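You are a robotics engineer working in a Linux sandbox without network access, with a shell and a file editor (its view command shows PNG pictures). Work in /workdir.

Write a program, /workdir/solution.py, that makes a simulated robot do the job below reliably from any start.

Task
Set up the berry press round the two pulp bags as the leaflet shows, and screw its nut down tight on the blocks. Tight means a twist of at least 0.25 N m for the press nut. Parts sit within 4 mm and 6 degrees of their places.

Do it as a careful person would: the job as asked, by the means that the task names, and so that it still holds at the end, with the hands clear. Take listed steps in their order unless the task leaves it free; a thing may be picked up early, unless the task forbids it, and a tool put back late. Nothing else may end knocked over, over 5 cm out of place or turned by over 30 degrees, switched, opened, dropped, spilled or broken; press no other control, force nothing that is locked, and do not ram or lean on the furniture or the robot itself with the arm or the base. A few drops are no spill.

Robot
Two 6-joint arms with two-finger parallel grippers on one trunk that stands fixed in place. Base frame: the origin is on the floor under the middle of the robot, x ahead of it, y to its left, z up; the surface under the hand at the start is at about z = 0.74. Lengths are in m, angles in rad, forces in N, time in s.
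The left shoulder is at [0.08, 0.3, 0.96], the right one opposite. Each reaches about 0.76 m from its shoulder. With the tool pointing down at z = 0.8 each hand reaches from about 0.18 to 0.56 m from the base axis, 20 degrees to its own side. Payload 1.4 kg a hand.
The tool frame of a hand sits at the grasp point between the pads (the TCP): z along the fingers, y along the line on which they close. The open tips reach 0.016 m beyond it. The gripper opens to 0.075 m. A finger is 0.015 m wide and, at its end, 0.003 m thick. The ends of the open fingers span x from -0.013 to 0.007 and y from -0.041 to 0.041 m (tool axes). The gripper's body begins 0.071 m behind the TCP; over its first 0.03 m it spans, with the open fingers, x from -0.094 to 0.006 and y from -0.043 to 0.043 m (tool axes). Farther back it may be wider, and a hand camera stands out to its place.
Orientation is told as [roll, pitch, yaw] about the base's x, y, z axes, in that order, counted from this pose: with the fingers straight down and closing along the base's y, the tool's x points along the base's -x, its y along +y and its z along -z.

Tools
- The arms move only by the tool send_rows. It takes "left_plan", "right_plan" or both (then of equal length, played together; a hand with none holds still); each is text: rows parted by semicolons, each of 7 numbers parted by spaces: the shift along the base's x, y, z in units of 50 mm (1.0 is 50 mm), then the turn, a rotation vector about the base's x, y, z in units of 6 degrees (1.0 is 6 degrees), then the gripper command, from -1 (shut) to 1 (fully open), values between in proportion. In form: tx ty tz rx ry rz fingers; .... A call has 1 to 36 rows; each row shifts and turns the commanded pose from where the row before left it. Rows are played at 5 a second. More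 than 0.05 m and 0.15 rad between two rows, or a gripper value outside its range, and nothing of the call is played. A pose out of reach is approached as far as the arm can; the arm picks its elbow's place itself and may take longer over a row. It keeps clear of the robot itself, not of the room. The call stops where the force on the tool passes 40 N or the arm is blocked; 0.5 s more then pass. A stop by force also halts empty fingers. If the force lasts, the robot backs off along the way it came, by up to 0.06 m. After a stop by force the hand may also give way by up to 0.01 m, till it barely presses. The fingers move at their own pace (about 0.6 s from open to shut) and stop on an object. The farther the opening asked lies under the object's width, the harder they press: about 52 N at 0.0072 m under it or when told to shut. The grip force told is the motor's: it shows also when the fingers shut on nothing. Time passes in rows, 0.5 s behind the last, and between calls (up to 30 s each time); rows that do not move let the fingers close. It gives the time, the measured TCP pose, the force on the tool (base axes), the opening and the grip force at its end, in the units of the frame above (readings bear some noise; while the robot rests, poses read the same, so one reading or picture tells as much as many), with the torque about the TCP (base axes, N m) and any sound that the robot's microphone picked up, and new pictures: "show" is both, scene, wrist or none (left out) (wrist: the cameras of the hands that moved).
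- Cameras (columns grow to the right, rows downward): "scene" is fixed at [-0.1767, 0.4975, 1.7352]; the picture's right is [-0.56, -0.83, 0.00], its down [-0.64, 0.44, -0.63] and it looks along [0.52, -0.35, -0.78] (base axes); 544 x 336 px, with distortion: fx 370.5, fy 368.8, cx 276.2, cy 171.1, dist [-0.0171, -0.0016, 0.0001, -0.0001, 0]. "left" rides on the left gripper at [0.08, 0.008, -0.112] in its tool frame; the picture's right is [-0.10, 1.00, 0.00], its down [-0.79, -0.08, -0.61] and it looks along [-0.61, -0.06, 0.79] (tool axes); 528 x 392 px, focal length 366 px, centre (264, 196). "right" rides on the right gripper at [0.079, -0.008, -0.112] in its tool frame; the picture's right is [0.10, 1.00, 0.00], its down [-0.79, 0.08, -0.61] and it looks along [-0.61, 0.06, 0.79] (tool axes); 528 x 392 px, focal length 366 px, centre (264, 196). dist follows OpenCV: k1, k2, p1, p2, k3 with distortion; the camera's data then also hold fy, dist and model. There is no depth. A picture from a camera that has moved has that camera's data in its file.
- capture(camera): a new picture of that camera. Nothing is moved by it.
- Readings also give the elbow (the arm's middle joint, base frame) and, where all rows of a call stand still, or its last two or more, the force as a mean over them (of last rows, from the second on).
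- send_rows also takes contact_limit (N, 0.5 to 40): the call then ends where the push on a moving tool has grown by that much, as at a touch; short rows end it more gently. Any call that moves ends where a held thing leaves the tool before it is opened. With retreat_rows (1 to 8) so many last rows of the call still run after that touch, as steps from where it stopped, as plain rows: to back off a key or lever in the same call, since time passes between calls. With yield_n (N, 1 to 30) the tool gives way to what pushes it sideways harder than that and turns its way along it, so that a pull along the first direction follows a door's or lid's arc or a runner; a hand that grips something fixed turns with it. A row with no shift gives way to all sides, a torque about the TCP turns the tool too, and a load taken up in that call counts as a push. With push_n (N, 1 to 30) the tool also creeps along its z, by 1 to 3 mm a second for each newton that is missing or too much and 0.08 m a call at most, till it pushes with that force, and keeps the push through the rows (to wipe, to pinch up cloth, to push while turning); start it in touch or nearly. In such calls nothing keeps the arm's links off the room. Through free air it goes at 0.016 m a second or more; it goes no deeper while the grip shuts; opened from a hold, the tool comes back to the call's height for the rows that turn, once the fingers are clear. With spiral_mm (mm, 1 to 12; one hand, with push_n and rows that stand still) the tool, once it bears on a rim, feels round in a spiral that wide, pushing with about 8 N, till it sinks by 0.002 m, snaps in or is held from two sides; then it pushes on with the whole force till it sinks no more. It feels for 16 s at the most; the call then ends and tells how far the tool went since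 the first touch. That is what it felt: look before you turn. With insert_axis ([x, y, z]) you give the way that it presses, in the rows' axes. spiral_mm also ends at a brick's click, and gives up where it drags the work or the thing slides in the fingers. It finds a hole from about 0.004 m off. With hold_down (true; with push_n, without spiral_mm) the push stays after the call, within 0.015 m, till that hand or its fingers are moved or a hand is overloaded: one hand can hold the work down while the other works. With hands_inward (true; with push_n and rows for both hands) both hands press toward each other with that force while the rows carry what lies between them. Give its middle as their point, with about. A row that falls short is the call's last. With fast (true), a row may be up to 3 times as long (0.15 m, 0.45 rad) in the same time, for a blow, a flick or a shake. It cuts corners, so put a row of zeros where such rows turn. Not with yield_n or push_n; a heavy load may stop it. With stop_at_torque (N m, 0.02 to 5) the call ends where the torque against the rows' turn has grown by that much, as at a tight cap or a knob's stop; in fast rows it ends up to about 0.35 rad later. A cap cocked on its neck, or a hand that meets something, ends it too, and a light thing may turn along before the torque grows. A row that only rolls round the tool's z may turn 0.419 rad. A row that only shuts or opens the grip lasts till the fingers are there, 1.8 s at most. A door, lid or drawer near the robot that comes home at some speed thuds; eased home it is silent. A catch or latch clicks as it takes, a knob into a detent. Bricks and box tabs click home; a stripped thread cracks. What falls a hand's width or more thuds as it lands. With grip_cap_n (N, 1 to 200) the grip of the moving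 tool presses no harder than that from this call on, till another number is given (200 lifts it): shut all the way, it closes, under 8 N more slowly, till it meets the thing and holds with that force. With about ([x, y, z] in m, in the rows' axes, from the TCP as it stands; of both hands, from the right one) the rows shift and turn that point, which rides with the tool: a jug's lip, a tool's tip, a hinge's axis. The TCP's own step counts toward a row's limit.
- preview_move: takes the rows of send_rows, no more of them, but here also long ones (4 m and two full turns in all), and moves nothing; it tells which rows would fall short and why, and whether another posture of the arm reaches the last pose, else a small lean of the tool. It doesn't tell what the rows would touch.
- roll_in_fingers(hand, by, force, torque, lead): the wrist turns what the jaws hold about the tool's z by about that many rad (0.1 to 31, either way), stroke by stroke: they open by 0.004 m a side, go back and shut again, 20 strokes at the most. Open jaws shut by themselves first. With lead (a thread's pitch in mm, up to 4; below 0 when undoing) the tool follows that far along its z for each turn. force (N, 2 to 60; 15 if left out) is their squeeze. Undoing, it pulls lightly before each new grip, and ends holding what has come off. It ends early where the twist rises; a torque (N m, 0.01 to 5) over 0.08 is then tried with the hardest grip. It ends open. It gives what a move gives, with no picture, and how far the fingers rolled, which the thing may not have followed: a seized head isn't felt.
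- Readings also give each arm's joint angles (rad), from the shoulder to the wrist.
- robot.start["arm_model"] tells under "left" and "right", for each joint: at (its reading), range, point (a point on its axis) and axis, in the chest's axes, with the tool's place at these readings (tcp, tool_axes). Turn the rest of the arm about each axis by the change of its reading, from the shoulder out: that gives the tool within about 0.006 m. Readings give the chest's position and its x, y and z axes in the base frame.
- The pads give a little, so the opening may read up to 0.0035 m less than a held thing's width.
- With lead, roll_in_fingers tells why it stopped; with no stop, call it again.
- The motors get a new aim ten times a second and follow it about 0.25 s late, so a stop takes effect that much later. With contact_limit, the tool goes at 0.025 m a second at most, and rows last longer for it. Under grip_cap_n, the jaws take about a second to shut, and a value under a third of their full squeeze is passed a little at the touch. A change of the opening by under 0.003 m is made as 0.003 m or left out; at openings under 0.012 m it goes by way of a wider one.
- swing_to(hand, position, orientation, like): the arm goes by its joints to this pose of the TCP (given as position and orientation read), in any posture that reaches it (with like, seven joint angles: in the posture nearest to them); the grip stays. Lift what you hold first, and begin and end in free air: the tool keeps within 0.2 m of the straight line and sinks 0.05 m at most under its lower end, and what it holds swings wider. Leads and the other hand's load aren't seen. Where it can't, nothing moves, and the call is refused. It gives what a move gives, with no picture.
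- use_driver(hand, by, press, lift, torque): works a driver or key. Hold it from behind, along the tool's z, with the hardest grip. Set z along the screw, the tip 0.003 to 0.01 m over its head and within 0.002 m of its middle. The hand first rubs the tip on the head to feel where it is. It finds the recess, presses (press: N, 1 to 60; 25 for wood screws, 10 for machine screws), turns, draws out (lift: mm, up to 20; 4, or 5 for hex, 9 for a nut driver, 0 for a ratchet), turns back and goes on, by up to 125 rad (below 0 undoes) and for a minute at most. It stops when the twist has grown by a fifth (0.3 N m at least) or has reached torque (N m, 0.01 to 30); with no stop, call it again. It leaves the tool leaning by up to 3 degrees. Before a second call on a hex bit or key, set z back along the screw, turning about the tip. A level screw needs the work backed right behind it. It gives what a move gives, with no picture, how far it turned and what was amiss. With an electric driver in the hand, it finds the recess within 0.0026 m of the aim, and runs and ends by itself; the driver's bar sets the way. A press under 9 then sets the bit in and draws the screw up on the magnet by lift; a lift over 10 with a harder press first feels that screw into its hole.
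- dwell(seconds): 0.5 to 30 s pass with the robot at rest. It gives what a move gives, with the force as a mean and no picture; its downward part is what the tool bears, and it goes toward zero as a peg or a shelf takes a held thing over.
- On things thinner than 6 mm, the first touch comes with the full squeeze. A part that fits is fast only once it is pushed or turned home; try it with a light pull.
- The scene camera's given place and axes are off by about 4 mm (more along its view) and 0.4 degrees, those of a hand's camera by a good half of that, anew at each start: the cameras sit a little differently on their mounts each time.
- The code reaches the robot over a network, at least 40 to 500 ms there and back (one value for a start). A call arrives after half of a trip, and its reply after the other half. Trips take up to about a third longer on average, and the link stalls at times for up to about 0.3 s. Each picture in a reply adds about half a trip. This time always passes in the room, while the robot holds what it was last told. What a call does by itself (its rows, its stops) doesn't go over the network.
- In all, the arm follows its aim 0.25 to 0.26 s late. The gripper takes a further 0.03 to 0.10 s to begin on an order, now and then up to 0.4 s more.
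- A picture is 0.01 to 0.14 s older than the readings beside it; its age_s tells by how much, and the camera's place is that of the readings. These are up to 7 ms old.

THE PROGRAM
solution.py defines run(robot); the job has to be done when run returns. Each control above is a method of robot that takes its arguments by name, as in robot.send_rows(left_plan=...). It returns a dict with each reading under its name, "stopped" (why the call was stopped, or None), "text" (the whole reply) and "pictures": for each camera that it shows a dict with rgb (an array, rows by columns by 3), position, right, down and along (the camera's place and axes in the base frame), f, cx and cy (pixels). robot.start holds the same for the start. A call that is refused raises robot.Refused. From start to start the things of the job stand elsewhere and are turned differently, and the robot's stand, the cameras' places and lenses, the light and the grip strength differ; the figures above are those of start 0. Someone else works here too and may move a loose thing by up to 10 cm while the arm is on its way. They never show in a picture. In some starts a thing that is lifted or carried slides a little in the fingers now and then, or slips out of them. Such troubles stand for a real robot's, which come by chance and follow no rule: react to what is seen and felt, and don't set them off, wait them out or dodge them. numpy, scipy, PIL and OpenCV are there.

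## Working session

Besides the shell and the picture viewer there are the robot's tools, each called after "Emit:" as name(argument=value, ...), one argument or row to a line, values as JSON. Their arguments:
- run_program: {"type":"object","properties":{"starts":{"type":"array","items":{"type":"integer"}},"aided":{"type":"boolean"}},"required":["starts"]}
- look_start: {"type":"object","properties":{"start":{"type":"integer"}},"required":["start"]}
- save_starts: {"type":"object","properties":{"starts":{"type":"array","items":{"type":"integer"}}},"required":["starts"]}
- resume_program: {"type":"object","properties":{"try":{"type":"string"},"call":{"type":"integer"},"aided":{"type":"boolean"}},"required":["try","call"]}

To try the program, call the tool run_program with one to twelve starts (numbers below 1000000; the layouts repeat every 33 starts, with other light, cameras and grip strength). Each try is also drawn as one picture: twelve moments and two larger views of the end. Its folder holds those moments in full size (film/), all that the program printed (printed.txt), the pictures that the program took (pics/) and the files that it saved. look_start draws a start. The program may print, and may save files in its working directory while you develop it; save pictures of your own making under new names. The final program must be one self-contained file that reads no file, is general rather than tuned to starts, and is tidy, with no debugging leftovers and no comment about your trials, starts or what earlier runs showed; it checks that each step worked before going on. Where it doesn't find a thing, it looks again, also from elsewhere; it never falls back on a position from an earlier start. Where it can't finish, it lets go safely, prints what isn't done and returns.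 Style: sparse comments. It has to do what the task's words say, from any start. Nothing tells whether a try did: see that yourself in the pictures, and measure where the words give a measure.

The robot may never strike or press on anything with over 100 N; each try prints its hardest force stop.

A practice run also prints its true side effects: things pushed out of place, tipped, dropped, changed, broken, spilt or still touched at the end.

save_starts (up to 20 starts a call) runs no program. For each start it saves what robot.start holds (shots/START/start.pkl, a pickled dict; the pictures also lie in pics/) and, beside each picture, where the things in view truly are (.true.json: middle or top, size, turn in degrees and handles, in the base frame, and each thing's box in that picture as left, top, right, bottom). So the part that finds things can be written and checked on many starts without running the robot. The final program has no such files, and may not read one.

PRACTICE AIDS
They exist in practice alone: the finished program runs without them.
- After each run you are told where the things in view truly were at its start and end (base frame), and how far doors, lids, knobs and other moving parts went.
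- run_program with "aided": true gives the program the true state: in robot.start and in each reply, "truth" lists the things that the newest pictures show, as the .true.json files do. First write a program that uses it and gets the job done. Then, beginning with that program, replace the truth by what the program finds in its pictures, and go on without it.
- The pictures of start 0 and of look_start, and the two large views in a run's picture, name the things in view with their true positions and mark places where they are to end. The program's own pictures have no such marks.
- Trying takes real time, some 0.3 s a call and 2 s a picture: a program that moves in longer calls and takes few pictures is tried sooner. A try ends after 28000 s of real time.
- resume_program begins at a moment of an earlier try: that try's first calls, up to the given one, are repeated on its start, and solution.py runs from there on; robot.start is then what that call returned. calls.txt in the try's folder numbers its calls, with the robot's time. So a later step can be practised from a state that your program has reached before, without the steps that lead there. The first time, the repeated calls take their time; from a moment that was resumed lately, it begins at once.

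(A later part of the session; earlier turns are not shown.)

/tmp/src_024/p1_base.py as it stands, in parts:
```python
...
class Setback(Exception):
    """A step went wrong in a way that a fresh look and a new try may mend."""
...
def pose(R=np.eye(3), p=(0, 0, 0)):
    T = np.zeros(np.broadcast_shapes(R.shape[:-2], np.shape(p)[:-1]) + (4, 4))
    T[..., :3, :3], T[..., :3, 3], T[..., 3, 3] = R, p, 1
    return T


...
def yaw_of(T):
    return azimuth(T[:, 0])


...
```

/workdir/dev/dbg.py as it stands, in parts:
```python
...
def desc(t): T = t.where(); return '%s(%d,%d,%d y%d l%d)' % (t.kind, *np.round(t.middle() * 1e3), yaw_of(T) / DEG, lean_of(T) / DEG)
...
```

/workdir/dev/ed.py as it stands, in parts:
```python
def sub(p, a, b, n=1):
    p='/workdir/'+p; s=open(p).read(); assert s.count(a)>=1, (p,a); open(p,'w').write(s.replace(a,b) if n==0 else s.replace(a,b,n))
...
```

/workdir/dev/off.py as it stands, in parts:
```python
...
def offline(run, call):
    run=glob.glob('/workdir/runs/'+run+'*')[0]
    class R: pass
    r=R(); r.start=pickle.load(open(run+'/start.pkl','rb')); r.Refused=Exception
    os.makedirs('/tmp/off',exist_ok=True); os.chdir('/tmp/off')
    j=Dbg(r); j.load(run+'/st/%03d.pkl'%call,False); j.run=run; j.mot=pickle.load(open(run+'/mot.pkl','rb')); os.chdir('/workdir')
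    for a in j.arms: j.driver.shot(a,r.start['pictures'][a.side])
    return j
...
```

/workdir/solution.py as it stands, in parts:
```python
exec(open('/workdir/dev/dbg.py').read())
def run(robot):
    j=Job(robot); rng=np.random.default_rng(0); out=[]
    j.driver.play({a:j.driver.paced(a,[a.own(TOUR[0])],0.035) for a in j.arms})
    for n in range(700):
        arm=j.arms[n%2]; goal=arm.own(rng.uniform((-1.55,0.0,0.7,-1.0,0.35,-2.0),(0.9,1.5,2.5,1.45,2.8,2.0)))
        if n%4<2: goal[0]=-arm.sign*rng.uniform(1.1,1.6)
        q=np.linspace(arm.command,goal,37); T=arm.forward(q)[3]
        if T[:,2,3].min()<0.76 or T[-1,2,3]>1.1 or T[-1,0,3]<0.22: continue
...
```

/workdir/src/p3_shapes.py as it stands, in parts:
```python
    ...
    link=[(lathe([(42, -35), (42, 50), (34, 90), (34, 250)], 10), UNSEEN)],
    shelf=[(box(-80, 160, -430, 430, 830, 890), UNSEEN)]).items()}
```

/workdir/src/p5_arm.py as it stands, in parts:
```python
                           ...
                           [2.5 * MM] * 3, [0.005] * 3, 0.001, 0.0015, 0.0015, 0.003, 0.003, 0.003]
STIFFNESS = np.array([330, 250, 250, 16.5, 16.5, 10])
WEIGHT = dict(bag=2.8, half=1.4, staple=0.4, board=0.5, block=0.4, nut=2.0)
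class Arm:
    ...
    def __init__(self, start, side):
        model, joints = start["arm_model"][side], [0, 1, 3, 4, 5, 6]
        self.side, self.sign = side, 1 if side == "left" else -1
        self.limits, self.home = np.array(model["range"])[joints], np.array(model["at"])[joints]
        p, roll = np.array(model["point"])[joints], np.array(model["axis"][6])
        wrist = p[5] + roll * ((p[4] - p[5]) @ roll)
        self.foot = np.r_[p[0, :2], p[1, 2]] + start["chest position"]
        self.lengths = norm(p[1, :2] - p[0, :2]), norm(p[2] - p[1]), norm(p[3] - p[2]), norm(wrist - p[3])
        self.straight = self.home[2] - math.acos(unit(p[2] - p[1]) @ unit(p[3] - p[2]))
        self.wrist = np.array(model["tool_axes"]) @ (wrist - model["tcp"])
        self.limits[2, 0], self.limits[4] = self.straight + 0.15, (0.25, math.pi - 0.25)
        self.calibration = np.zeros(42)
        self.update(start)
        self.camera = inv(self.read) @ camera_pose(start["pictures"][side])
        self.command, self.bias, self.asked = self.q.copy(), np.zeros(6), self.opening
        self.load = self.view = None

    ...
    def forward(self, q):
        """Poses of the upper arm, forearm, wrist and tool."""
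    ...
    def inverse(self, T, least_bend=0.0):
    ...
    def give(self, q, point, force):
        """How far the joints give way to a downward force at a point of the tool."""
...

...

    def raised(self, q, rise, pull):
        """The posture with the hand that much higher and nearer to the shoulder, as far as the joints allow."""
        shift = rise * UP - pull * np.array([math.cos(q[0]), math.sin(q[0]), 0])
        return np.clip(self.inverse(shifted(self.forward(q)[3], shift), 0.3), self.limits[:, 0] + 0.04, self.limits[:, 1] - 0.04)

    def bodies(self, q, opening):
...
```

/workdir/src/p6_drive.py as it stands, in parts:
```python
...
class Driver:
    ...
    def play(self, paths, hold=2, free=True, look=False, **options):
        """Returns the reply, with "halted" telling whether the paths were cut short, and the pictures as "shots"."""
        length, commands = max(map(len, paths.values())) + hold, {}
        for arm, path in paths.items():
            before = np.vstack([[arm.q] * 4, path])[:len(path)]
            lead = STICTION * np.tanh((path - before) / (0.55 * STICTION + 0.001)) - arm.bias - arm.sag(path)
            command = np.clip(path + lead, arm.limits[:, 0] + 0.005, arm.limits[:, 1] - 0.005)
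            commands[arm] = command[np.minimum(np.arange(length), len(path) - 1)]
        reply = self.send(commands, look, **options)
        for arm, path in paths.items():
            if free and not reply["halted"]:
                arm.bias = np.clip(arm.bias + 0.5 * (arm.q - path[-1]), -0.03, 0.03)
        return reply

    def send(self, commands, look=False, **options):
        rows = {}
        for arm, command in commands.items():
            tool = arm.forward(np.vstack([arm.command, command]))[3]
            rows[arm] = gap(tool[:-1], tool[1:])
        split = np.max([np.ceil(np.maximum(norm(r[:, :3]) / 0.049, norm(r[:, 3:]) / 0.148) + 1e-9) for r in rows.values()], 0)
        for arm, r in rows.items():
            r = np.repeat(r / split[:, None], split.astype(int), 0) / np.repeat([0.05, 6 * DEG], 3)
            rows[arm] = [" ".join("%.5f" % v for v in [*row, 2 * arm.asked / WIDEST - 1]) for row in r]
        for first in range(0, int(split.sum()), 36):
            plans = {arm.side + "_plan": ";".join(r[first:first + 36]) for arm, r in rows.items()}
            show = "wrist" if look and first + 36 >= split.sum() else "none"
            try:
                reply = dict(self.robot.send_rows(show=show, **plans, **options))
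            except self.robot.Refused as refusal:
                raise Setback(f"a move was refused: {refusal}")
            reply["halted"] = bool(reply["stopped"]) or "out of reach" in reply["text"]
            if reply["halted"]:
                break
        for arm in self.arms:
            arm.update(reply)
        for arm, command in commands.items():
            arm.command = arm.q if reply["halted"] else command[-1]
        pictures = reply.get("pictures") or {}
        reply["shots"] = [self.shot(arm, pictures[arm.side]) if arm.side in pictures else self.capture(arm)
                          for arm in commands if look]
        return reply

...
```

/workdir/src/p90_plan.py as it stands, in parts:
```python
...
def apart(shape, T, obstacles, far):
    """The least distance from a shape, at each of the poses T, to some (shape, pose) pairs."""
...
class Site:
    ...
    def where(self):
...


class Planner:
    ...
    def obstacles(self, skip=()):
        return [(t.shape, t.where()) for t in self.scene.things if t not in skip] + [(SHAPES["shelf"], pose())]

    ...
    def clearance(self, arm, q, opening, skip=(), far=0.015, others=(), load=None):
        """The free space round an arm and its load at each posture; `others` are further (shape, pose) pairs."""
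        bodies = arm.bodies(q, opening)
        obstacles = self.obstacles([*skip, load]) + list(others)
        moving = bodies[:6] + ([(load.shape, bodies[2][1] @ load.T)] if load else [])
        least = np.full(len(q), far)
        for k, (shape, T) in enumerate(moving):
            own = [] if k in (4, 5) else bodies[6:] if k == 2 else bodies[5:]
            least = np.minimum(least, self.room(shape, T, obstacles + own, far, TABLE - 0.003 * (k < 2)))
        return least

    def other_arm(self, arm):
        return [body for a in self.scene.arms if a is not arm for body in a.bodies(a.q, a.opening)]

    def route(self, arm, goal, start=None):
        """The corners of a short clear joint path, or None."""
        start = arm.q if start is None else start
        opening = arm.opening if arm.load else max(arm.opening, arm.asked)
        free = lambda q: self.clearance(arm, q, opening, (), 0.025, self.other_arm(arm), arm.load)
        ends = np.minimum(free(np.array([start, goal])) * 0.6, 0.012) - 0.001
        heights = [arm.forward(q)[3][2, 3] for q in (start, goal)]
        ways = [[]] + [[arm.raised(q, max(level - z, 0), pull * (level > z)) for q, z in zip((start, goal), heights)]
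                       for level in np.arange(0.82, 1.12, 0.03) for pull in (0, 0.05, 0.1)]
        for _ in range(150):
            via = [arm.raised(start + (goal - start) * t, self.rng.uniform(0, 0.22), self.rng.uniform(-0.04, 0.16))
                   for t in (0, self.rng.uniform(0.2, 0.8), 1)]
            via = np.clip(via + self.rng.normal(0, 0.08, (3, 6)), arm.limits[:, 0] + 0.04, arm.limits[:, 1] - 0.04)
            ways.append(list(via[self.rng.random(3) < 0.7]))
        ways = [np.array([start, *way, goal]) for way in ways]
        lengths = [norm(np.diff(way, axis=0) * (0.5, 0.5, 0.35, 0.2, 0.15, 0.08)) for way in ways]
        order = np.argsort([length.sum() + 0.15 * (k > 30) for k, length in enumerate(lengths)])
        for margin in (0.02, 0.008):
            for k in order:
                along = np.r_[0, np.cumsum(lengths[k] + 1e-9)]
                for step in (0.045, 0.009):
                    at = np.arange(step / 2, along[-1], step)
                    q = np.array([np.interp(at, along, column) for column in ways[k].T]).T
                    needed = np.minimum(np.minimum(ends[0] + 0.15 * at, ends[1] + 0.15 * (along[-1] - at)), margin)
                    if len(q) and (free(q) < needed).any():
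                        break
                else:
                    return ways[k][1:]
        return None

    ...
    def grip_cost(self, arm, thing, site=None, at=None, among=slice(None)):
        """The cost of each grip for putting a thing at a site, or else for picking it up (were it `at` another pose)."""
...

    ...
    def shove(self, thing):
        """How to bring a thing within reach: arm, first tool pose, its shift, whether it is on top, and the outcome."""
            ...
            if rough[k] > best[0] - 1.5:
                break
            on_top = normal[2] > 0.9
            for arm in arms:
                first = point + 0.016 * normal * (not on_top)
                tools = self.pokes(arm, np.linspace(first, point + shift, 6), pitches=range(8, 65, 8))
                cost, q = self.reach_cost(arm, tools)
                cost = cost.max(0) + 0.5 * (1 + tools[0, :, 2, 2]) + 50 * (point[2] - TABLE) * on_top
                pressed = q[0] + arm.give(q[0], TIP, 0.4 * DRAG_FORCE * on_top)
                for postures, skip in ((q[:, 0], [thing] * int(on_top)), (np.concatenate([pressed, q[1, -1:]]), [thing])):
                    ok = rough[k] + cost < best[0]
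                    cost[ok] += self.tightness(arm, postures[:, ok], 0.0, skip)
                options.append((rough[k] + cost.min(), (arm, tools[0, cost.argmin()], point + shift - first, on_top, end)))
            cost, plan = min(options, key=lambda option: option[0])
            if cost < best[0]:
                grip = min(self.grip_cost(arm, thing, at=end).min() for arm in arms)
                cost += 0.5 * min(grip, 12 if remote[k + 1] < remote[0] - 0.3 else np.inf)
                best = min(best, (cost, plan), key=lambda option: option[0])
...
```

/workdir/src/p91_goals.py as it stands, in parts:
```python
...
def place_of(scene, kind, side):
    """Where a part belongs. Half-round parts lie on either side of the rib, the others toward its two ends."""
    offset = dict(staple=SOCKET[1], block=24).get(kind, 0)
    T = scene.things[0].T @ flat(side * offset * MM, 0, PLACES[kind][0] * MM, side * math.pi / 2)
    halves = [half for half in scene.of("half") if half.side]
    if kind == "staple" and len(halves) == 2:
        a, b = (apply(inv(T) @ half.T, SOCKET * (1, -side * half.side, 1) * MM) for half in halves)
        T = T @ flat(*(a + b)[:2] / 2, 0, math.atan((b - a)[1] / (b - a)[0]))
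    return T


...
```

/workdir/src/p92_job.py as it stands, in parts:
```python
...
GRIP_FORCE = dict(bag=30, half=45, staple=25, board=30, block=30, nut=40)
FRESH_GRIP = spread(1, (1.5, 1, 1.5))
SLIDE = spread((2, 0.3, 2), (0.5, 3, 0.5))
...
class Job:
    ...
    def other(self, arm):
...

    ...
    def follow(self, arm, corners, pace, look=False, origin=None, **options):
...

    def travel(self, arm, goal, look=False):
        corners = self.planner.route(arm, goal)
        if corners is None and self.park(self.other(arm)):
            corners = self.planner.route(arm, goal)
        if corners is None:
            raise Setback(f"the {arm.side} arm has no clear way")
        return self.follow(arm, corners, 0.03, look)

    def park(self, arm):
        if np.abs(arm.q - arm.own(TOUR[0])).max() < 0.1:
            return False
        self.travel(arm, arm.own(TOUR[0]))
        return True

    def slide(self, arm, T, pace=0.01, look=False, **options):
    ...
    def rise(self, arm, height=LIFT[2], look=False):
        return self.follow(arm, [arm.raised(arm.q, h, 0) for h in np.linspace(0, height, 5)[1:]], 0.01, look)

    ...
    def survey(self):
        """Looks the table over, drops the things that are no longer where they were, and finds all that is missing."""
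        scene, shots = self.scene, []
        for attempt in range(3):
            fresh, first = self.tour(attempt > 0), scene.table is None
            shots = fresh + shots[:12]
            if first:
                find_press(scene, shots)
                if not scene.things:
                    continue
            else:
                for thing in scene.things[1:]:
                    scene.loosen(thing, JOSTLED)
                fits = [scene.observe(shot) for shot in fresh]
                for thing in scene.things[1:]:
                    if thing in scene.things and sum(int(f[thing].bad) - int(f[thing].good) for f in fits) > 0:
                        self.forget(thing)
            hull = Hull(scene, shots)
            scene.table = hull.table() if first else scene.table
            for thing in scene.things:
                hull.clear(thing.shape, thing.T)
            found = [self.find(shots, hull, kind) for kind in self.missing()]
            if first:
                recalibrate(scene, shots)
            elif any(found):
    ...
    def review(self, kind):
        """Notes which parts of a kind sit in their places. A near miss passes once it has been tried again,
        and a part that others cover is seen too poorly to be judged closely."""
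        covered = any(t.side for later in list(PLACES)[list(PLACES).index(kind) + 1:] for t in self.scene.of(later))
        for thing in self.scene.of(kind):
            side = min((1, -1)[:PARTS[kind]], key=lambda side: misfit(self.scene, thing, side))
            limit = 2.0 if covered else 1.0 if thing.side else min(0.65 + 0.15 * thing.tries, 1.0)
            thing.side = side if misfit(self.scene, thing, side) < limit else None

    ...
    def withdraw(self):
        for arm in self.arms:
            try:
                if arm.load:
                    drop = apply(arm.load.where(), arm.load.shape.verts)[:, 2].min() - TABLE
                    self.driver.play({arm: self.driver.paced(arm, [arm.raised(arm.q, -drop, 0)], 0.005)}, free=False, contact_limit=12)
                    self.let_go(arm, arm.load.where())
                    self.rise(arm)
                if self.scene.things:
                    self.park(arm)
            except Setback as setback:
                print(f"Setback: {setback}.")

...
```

```bash
cd /workdir; cp -r src /tmp/src_026; cat dev/ed.py; cat > /tmp/e.py <<'E'
exec(open('/workdir/dev/ed.py').read())
sub('p5_arm', '''self.limits[2, 0], self.limits[4] = self.straight + 0.15, (0.25, math.pi - 0.25)''', '''self.limits[2, 0], self.limits[4] = self.straight + LEAST_BEND, (0.25, math.pi - 0.25)''')
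sub('p5_arm', '''STIFFNESS = np''', '''LEAST_BEND = 0.27
STIFFNESS = np''')
sub('p5_arm', '''self.command, self.bias, self.asked = self.q.copy(), np.zeros(6), self.opening''', '''self.command, self.bias, self.adrift, self.asked = self.q.copy(), np.zeros(6), 0.0, self.opening''')
sub('p5_arm', '''    def raised(self, q, rise, pull):''', '''    def raised(self, q, rise, pull=0.0, least_bend=LEAST_BEND + 0.04):''')
sub('p5_arm', '''shift), 0.3), self.limits''', '''shift), least_bend), self.limits''')
sub('p6_drive', '''            command = np.clip(path + lead, arm.limits''', '''            command = np.clip(arm.inverse(arm.forward(path + lead)[3], LEAST_BEND + 0.005), arm.limits''')
sub('p6_drive', '''                arm.bias = np.clip(arm.bias + 0.5 * (arm.q - path[-1]), -0.03, 0.03)
''', '''                error = arm.q - path[-1]
                arm.command = arm.command + arm.adrift * error
                arm.bias = np.clip(arm.bias + 0.5 * (1 - arm.adrift) * error, -0.03, 0.03)
                arm.adrift *= 0.6
''')
sub('p6_drive', '''        """Returns the reply, with "halted" telling whether the paths were cut short, and the pictures as "shots"."""''',
'''        """Returns the reply, with "halted" telling whether the paths were cut short, and the pictures as "shots".

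        What a free move misses by is learned: after a halt as an error in the commanded pose, else as the joints' bias.
        """''')
sub('p6_drive', '''            arm.command = arm.q if reply["halted"] else command[-1]''', '''            arm.command, arm.adrift = (arm.q, 1.0) if reply["halted"] else (command[-1], arm.adrift)''')
sub('p90_plan', '''        return [(t.shape, t.where()) for t in self.scene.things if t not in skip] + [(SHAPES["shelf"], pose())]''', '''        return [(t.shape, t.where()) for t in self.scene.things if t not in skip] + [SHELF]''')
sub('p7_scene', '''[(SHAPES["shelf"], pose())]''', '''[SHELF]''')
sub('p3_shapes', '''UNSEEN)]).items()}
''', '''UNSEEN)]).items()}
SHELF = SHAPES["shelf"], pose()
''')
sub('p90_plan', '''TABLE - 0.003 * (k < 2)))
        return least
''', '''TABLE - 0.003 * (k < 2)))
        # the robot keeps off its own body by where it reads the hand to be
        *_, wrist, tool = arm.forward(q)
        return np.min([least] + [apart(shape, wrist if k == 4 else tool, [SHELF], far) for k, (shape, _) in enumerate(bodies[:5])], 0)
''')
sub('p90_plan', '''        heights = [arm.forward(q)[3][2, 3] for q in (start, goal)]
        ways = [[]] + [[arm.raised(q, max(level - z, 0), pull * (level > z)) for q, z in zip((start, goal), heights)]
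                       for level in np.arange(0.82, 1.12, 0.03) for pull in (0, 0.05, 0.1)]
''', '''        over = lambda q, pull: [[]] + [[arm.raised(q, rise, pull, 0.5)] for rise in (0.025, 0.05, 0.08, 0.12, 0.17, 0.23)]
        ways = [a + b for pull in (0, 0.07) for a, b in itertools.product(over(start, pull), over(goal, pull))]
        plain = len(ways)
''')
sub('p90_plan', '''self.rng.uniform(0, 0.22), self.rng.uniform(-0.04, 0.16))''', '''self.rng.uniform(0, 0.22), self.rng.uniform(-0.04, 0.16), 0.6)''')
sub('p90_plan', '''self.rng.normal(0, 0.08, (3, 6))''', '''self.rng.normal(0, 0.06, (3, 6))''')
sub('p90_plan', '''        order = np.argsort([length.sum() + 0.15 * (k > 30) for k, length in enumerate(lengths)])
''', '''        heights = [arm.forward(way)[3][:, 2, 3].mean() * bool(arm.load) for way in ways]
        order = np.argsort([length.sum() + 2 * heights[k] + 0.1 * (k >= plain) for k, length in enumerate(lengths)])
''')
sub('p90_plan', '''                pressed = q[0] + arm.give(q[0], TIP, 0.4 * DRAG_FORCE * on_top)
''', '''                pressed = q[0] + arm.give(q[0], TIP, min(0.4 * DRAG_FORCE, 90 * (point[2] - TABLE - 0.005)) * on_top)
''')
sub('p91_goals', '''0, math.atan((b - a)[1] / (b - a)[0]))''', '''0, 0.25 * math.atan((b - a)[1] / (b - a)[0]))''')
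sub('p92_job', '''        corners = self.planner.route(arm, goal)
        if corners is None and self.park(self.other(arm)):
            corners = self.planner.route(arm, goal)
        if corners is None:
            raise Setback(f"the {arm.side} arm has no clear way")
        return self.follow(arm, corners, 0.03, look)

    def park(self, arm):
        if np.abs(arm.q - arm.own(TOUR[0])).max() < 0.1:
            return False
        self.travel(arm, arm.own(TOUR[0]))
        return True
''', '''        for attempt in range(3):
            corners = self.planner.route(arm, goal)
            if corners is not None:
                return self.follow(arm, corners, 0.022 if arm.load else 0.03, look)
            if attempt < 2:
                self.rise(arm)
            if attempt == 0 and np.abs(goal - arm.own(TOUR[0])).max() > 0.1:
                self.park(self.other(arm))
        raise Setback(f"the {arm.side} arm has no clear way")

    def park(self, arm):
        if np.abs(arm.q - arm.own(TOUR[0])).max() > 0.1:
            self.travel(arm, arm.own(TOUR[0]))
''')
sub('p92_job', '''[arm.raised(arm.q, h, 0) for''', '''[arm.raised(arm.q, h) for''')
sub('p92_job', '''[arm.raised(arm.q, -drop, 0)]''', '''[arm.raised(arm.q, -drop)]''')
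sub('p92_job', '''min(0.65 + 0.15 * thing.tries, 1.0)''', '''min(FIRST_LIMIT[kind] + 0.15 * max(thing.tries - 1, 0), 1.0)''')
sub('p92_job', '''FRESH_GRIP = ''', '''FIRST_LIMIT = dict(bag=0.8, half=0.7, staple=0.75, board=0.7, block=0.6, nut=0.8)
FRESH_GRIP = ''')
E
python3 /tmp/e.py; export OMP_NUM_THREADS=1 OPENBLAS_NUM_THREADS=1; cat > /tmp/a.py <<'E'
exec(open('/workdir/dev/off.py').read())
for call in (6,46,85,229):
    j=offline('026_start110',call); p=j.planner
    t=max(j.scene.of('block'),key=lambda t:t.T[0,3]); t0=time.time()
    plan=p.shove(t)
    print(call,desc(t),plan and (plan[0].side,plan[1][:3,3],plan[2],plan[3],plan[4][:3,3],yaw_of(plan[4])/DEG, min(p.grip_cost(a,t,at=plan[4]).min() for a in j.arms)),time.time()-t0)
E
python3 /tmp/a.py
```

```text
def sub(p, a, b, n=1):
    p='/workdir/'+p; s=open(p).read(); assert s.count(a)>=1, (p,a); open(p,'w').write(s.replace(a,b) if n==0 else s.replace(a,b,n))
def cut(p, a, b, new):
    p='/workdir/'+p; s=open(p).read(); i=s.index(a); k=s.index(b,i) if b else len(s); open(p,'w').write(s[:i]+new+s[k:])
6 block(753,-75,753 y-60 l0) ('right', array([ 0.77 , -0.145,  0.769]), array([-0.015,  0.053,  0.   ]), np.False_, array([ 0.738, -0.039,  0.74 ]), -51.599788570442485, np.float64(inf)) 5.610683917999268
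46 block(754,-75,753 y-60 l0) None 4.35888147354126
85 block(754,-75,753 y-60 l0) None 4.551910877227783
229 block(754,-75,753 y-60 l0) None 4.322661638259888Traceback (most recent call last):
  File "/tmp/e.py", line 2, in <module>
    sub('p5_arm', '''self.limits[2, 0], self.limits[4] = self.straight + 0.15, (0.25, math.pi - 0.25)''', '''self.limits[2, 0], self.limits[4] = self.straight + LEAST_BEND, (0.25, math.pi - 0.25)''')
    ~~~^^^^^^^^^^^^^^^^^^^^^^^^^^^^^^^^^^^^^^^^^^^^^^^^^^^^^^^^^^^^^^^^^^^^^^^^^^^^^^^^^^^^^^^^^^^^^^^^^^^^^^^^^^^^^^^^^^^^^^^^^^^^^^^^^^^^^^^^^^^^^^^^^^^^^^^^^^^^^^^^^^^^^^^^^^^^^^^^^^^^^^^^^^^^^^^^
  File "<string>", line 2, in sub
FileNotFoundError: [Errno 2] No such file or directory: '/workdir/p5_arm'
```

```bash
cd /workdir && ls && cat /tmp/e.py
```

```text
dev
pics
runs
shots
solution.py
src
start0
v
exec(open('/workdir/dev/ed.py').read())
sub('p5_arm', '''self.limits[2, 0], self.limits[4] = self.straight + 0.15, (0.25, math.pi - 0.25)''', '''self.limits[2, 0], self.limits[4] = self.straight + LEAST_BEND, (0.25, math.pi - 0.25)''')
sub('p5_arm', '''STIFFNESS = np''', '''LEAST_BEND = 0.27
STIFFNESS = np''')
sub('p5_arm', '''self.command, self.bias, self.asked = self.q.copy(), np.zeros(6), self.opening''', '''self.command, self.bias, self.adrift, self.asked = self.q.copy(), np.zeros(6), 0.0, self.opening''')
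sub('p5_arm', '''    def raised(self, q, rise, pull):''', '''    def raised(self, q, rise, pull=0.0, least_bend=LEAST_BEND + 0.04):''')
sub('p5_arm', '''shift), 0.3), self.limits''', '''shift), least_bend), self.limits''')
sub('p6_drive', '''            command = np.clip(path + lead, arm.limits''', '''            command = np.clip(arm.inverse(arm.forward(path + lead)[3], LEAST_BEND + 0.005), arm.limits''')
sub('p6_drive', '''                arm.bias = np.clip(arm.bias + 0.5 * (arm.q - path[-1]), -0.03, 0.03)
''', '''                error = arm.q - path[-1]
                arm.command = arm.command + arm.adrift * error
                arm.bias = np.clip(arm.bias + 0.5 * (1 - arm.adrift) * error, -0.03, 0.03)
                arm.adrift *= 0.6
''')
sub('p6_drive', '''        """Returns the reply, with "halted" telling whether the paths were cut short, and the pictures as "shots"."""''',
'''        """Returns the reply, with "halted" telling whether the paths were cut short, and the pictures as "shots".

        What a free move misses by is learned: after a halt as an error in the commanded pose, else as the joints' bias.
        """''')
sub('p6_drive', '''            arm.command = arm.q if reply["halted"] else command[-1]''', '''            arm.command, arm.adrift = (arm.q, 1.0) if reply["halted"] else (command[-1], arm.adrift)''')
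sub('p90_plan', '''        return [(t.shape, t.where()) for t in self.scene.things if t not in skip] + [(SHAPES["shelf"], pose())]''', '''        return [(t.shape, t.where()) for t in self.scene.things if t not in skip] + [SHELF]''')
sub('p7_scene', '''[(SHAPES["shelf"], pose())]''', '''[SHELF]''')
sub('p3_shapes', '''UNSEEN)]).items()}
''', '''UNSEEN)]).items()}
SHELF = SHAPES["shelf"], pose()
''')
sub('p90_plan', '''TABLE - 0.003 * (k < 2)))
        return least
''', '''TABLE - 0.003 * (k < 2)))
        # the robot keeps off its own body by where it reads the hand to be
        *_, wrist, tool = arm.forward(q)
        return np.min([least] + [apart(shape, wrist if k == 4 else tool, [SHELF], far) for k, (shape, _) in enumerate(bodies[:5])], 0)
''')
sub('p90_plan', '''        heights = [arm.forward(q)[3][2, 3] for q in (start, goal)]
        ways = [[]] + [[arm.raised(q, max(level - z, 0), pull * (level > z)) for q, z in zip((start, goal), heights)]
                       for level in np.arange(0.82, 1.12, 0.03) for pull in (0, 0.05, 0.1)]
''', '''        over = lambda q, pull: [[]] + [[arm.raised(q, rise, pull, 0.5)] for rise in (0.025, 0.05, 0.08, 0.12, 0.17, 0.23)]
        ways = [a + b for pull in (0, 0.07) for a, b in itertools.product(over(start, pull), over(goal, pull))]
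        plain = len(ways)
''')
sub('p90_plan', '''self.rng.uniform(0, 0.22), self.rng.uniform(-0.04, 0.16))''', '''self.rng.uniform(0, 0.22), self.rng.uniform(-0.04, 0.16), 0.6)''')
sub('p90_plan', '''self.rng.normal(0, 0.08, (3, 6))''', '''self.rng.normal(0, 0.06, (3, 6))''')
sub('p90_plan', '''        order = np.argsort([length.sum() + 0.15 * (k > 30) for k, length in enumerate(lengths)])
''', '''        heights = [arm.forward(way)[3][:, 2, 3].mean() * bool(arm.load) for way in ways]
        order = np.argsort([length.sum() + 2 * heights[k] + 0.1 * (k >= plain) for k, length in enumerate(lengths)])
''')
sub('p90_plan', '''                pressed = q[0] + arm.give(q[0], TIP, 0.4 * DRAG_FORCE * on_top)
''', '''                pressed = q[0] + arm.give(q[0], TIP, min(0.4 * DRAG_FORCE, 90 * (point[2] - TABLE - 0.005)) * on_top)
''')
sub('p91_goals', '''0, math.atan((b - a)[1] / (b - a)[0]))''', '''0, 0.25 * math.atan((b - a)[1] / (b - a)[0]))''')
sub('p92_job', '''        corners = self.planner.route(arm, goal)
        if corners is None and self.park(self.other(arm)):
            corners = self.planner.route(arm, goal)
        if corners is None:
            raise Setback(f"the {arm.side} arm has no clear way")
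        return self.follow(arm, corners, 0.03, look)

    def park(self, arm):
        if np.abs(arm.q - arm.own(TOUR[0])).max() < 0.1:
            return False
        self.travel(arm, arm.own(TOUR[0]))
        return True
''', '''        for attempt in range(3):
            corners = self.planner.route(arm, goal)
            if corners is not None:
                return self.follow(arm, corners, 0.022 if arm.load else 0.03, look)
            if attempt < 2:
                self.rise(arm)
            if attempt == 0 and np.abs(goal - arm.own(TOUR[0])).max() > 0.1:
                self.park(self.other(arm))
        raise Setback(f"the {arm.side} arm has no clear way")

    def park(self, arm):
        if np.abs(arm.q - arm.own(TOUR[0])).max() > 0.1:
            self.travel(arm, arm.own(TOUR[0]))
''')
sub('p92_job', '''[arm.raised(arm.q, h, 0) for''', '''[arm.raised(arm.q, h) for''')
sub('p92_job', '''[arm.raised(arm.q, -drop, 0)]''', '''[arm.raised(arm.q, -drop)]''')
sub('p92_job', '''min(0.65 + 0.15 * thing.tries, 1.0)''', '''min(FIRST_LIMIT[kind] + 0.15 * max(thing.tries - 1, 0), 1.0)''')
sub('p92_job', '''FRESH_GRIP = ''', '''FIRST_LIMIT = dict(bag=0.8, half=0.7, staple=0.75, board=0.7, block=0.6, nut=0.8)
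FRESH_GRIP = ''')
```

```bash
cd /workdir && wc -l src/*.py dev/*.py && cat dev/ed.py dev/build.sh && diff -r src /tmp/src_026 && echo same
```

```text
   111 src/p1_base.py
   169 src/p2_mesh.py
   107 src/p3_shapes.py
    80 src/p4_view.py
   114 src/p5_arm.py
    92 src/p6_drive.py
   181 src/p7_scene.py
   184 src/p8_find.py
   421 src/p90_plan.py
    72 src/p91_goals.py
   427 src/p92_job.py
    70 dev/ba.py
    20 dev/ba2.py
   107 dev/dbg.py
     4 dev/ed.py
    15 dev/err.py
    43 dev/err2.py
    33 dev/fit0.py
    19 dev/fr.py
    45 dev/kin.py
    21 dev/layouts.py
    10 dev/leaf.py
    41 dev/lib.py
    13 dev/map.py
    98 dev/mot0.py
    12 dev/mot1.py
    26 dev/off.py
    16 dev/ov.py
    91 dev/p1_base.py
   155 dev/p2_mesh.py
    71 dev/p4_view.py
    53 dev/par.py
    29 dev/room.py
    15 dev/show.py
    29 dev/surv.py
    14 dev/t1.py
    13 dev/t10.py
     9 dev/t11.py
    22 dev/t12.py
    13 dev/t13.py
    11 dev/t14.py
    16 dev/t2.py
    10 dev/t3.py
    48 dev/t4.py
    33 dev/t5.py
    10 dev/t6.py
    15 dev/t7.py
    26 dev/t8.py
    26 dev/t9.py
  3260 total
def sub(p, a, b, n=1):
    p='/workdir/'+p; s=open(p).read(); assert s.count(a)>=1, (p,a); open(p,'w').write(s.replace(a,b) if n==0 else s.replace(a,b,n))
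def cut(p, a, b, new):
    p='/workdir/'+p; s=open(p).read(); i=s.index(a); k=s.index(b,i) if b else len(s); open(p,'w').write(s[:i]+new+s[k:])
#!/bin/bash
# build.sh final|dev
cd /workdir
if [ "$1" = final ]; then cat $(ls src/p[0-9]*.py | sort) | cat -s | python3 -c "
import sys,re
s=sys.stdin.read()
s=re.sub(r'\n+(def |class |# -----)', r'\n\n\n\1', s)
s=re.sub(r'(# -----[^\n]*(?:\n#[^\n]*)*)\n\n\n', r'\1\n\n', s)
sys.stdout.write(s)" > solution.py
else rm -rf /workdir/frozen; printf "exec(open('/workdir/dev/dbg.py').read())\ndef run(robot): go(robot)\n" > solution.py; fi
wc -l solution.py
same
```

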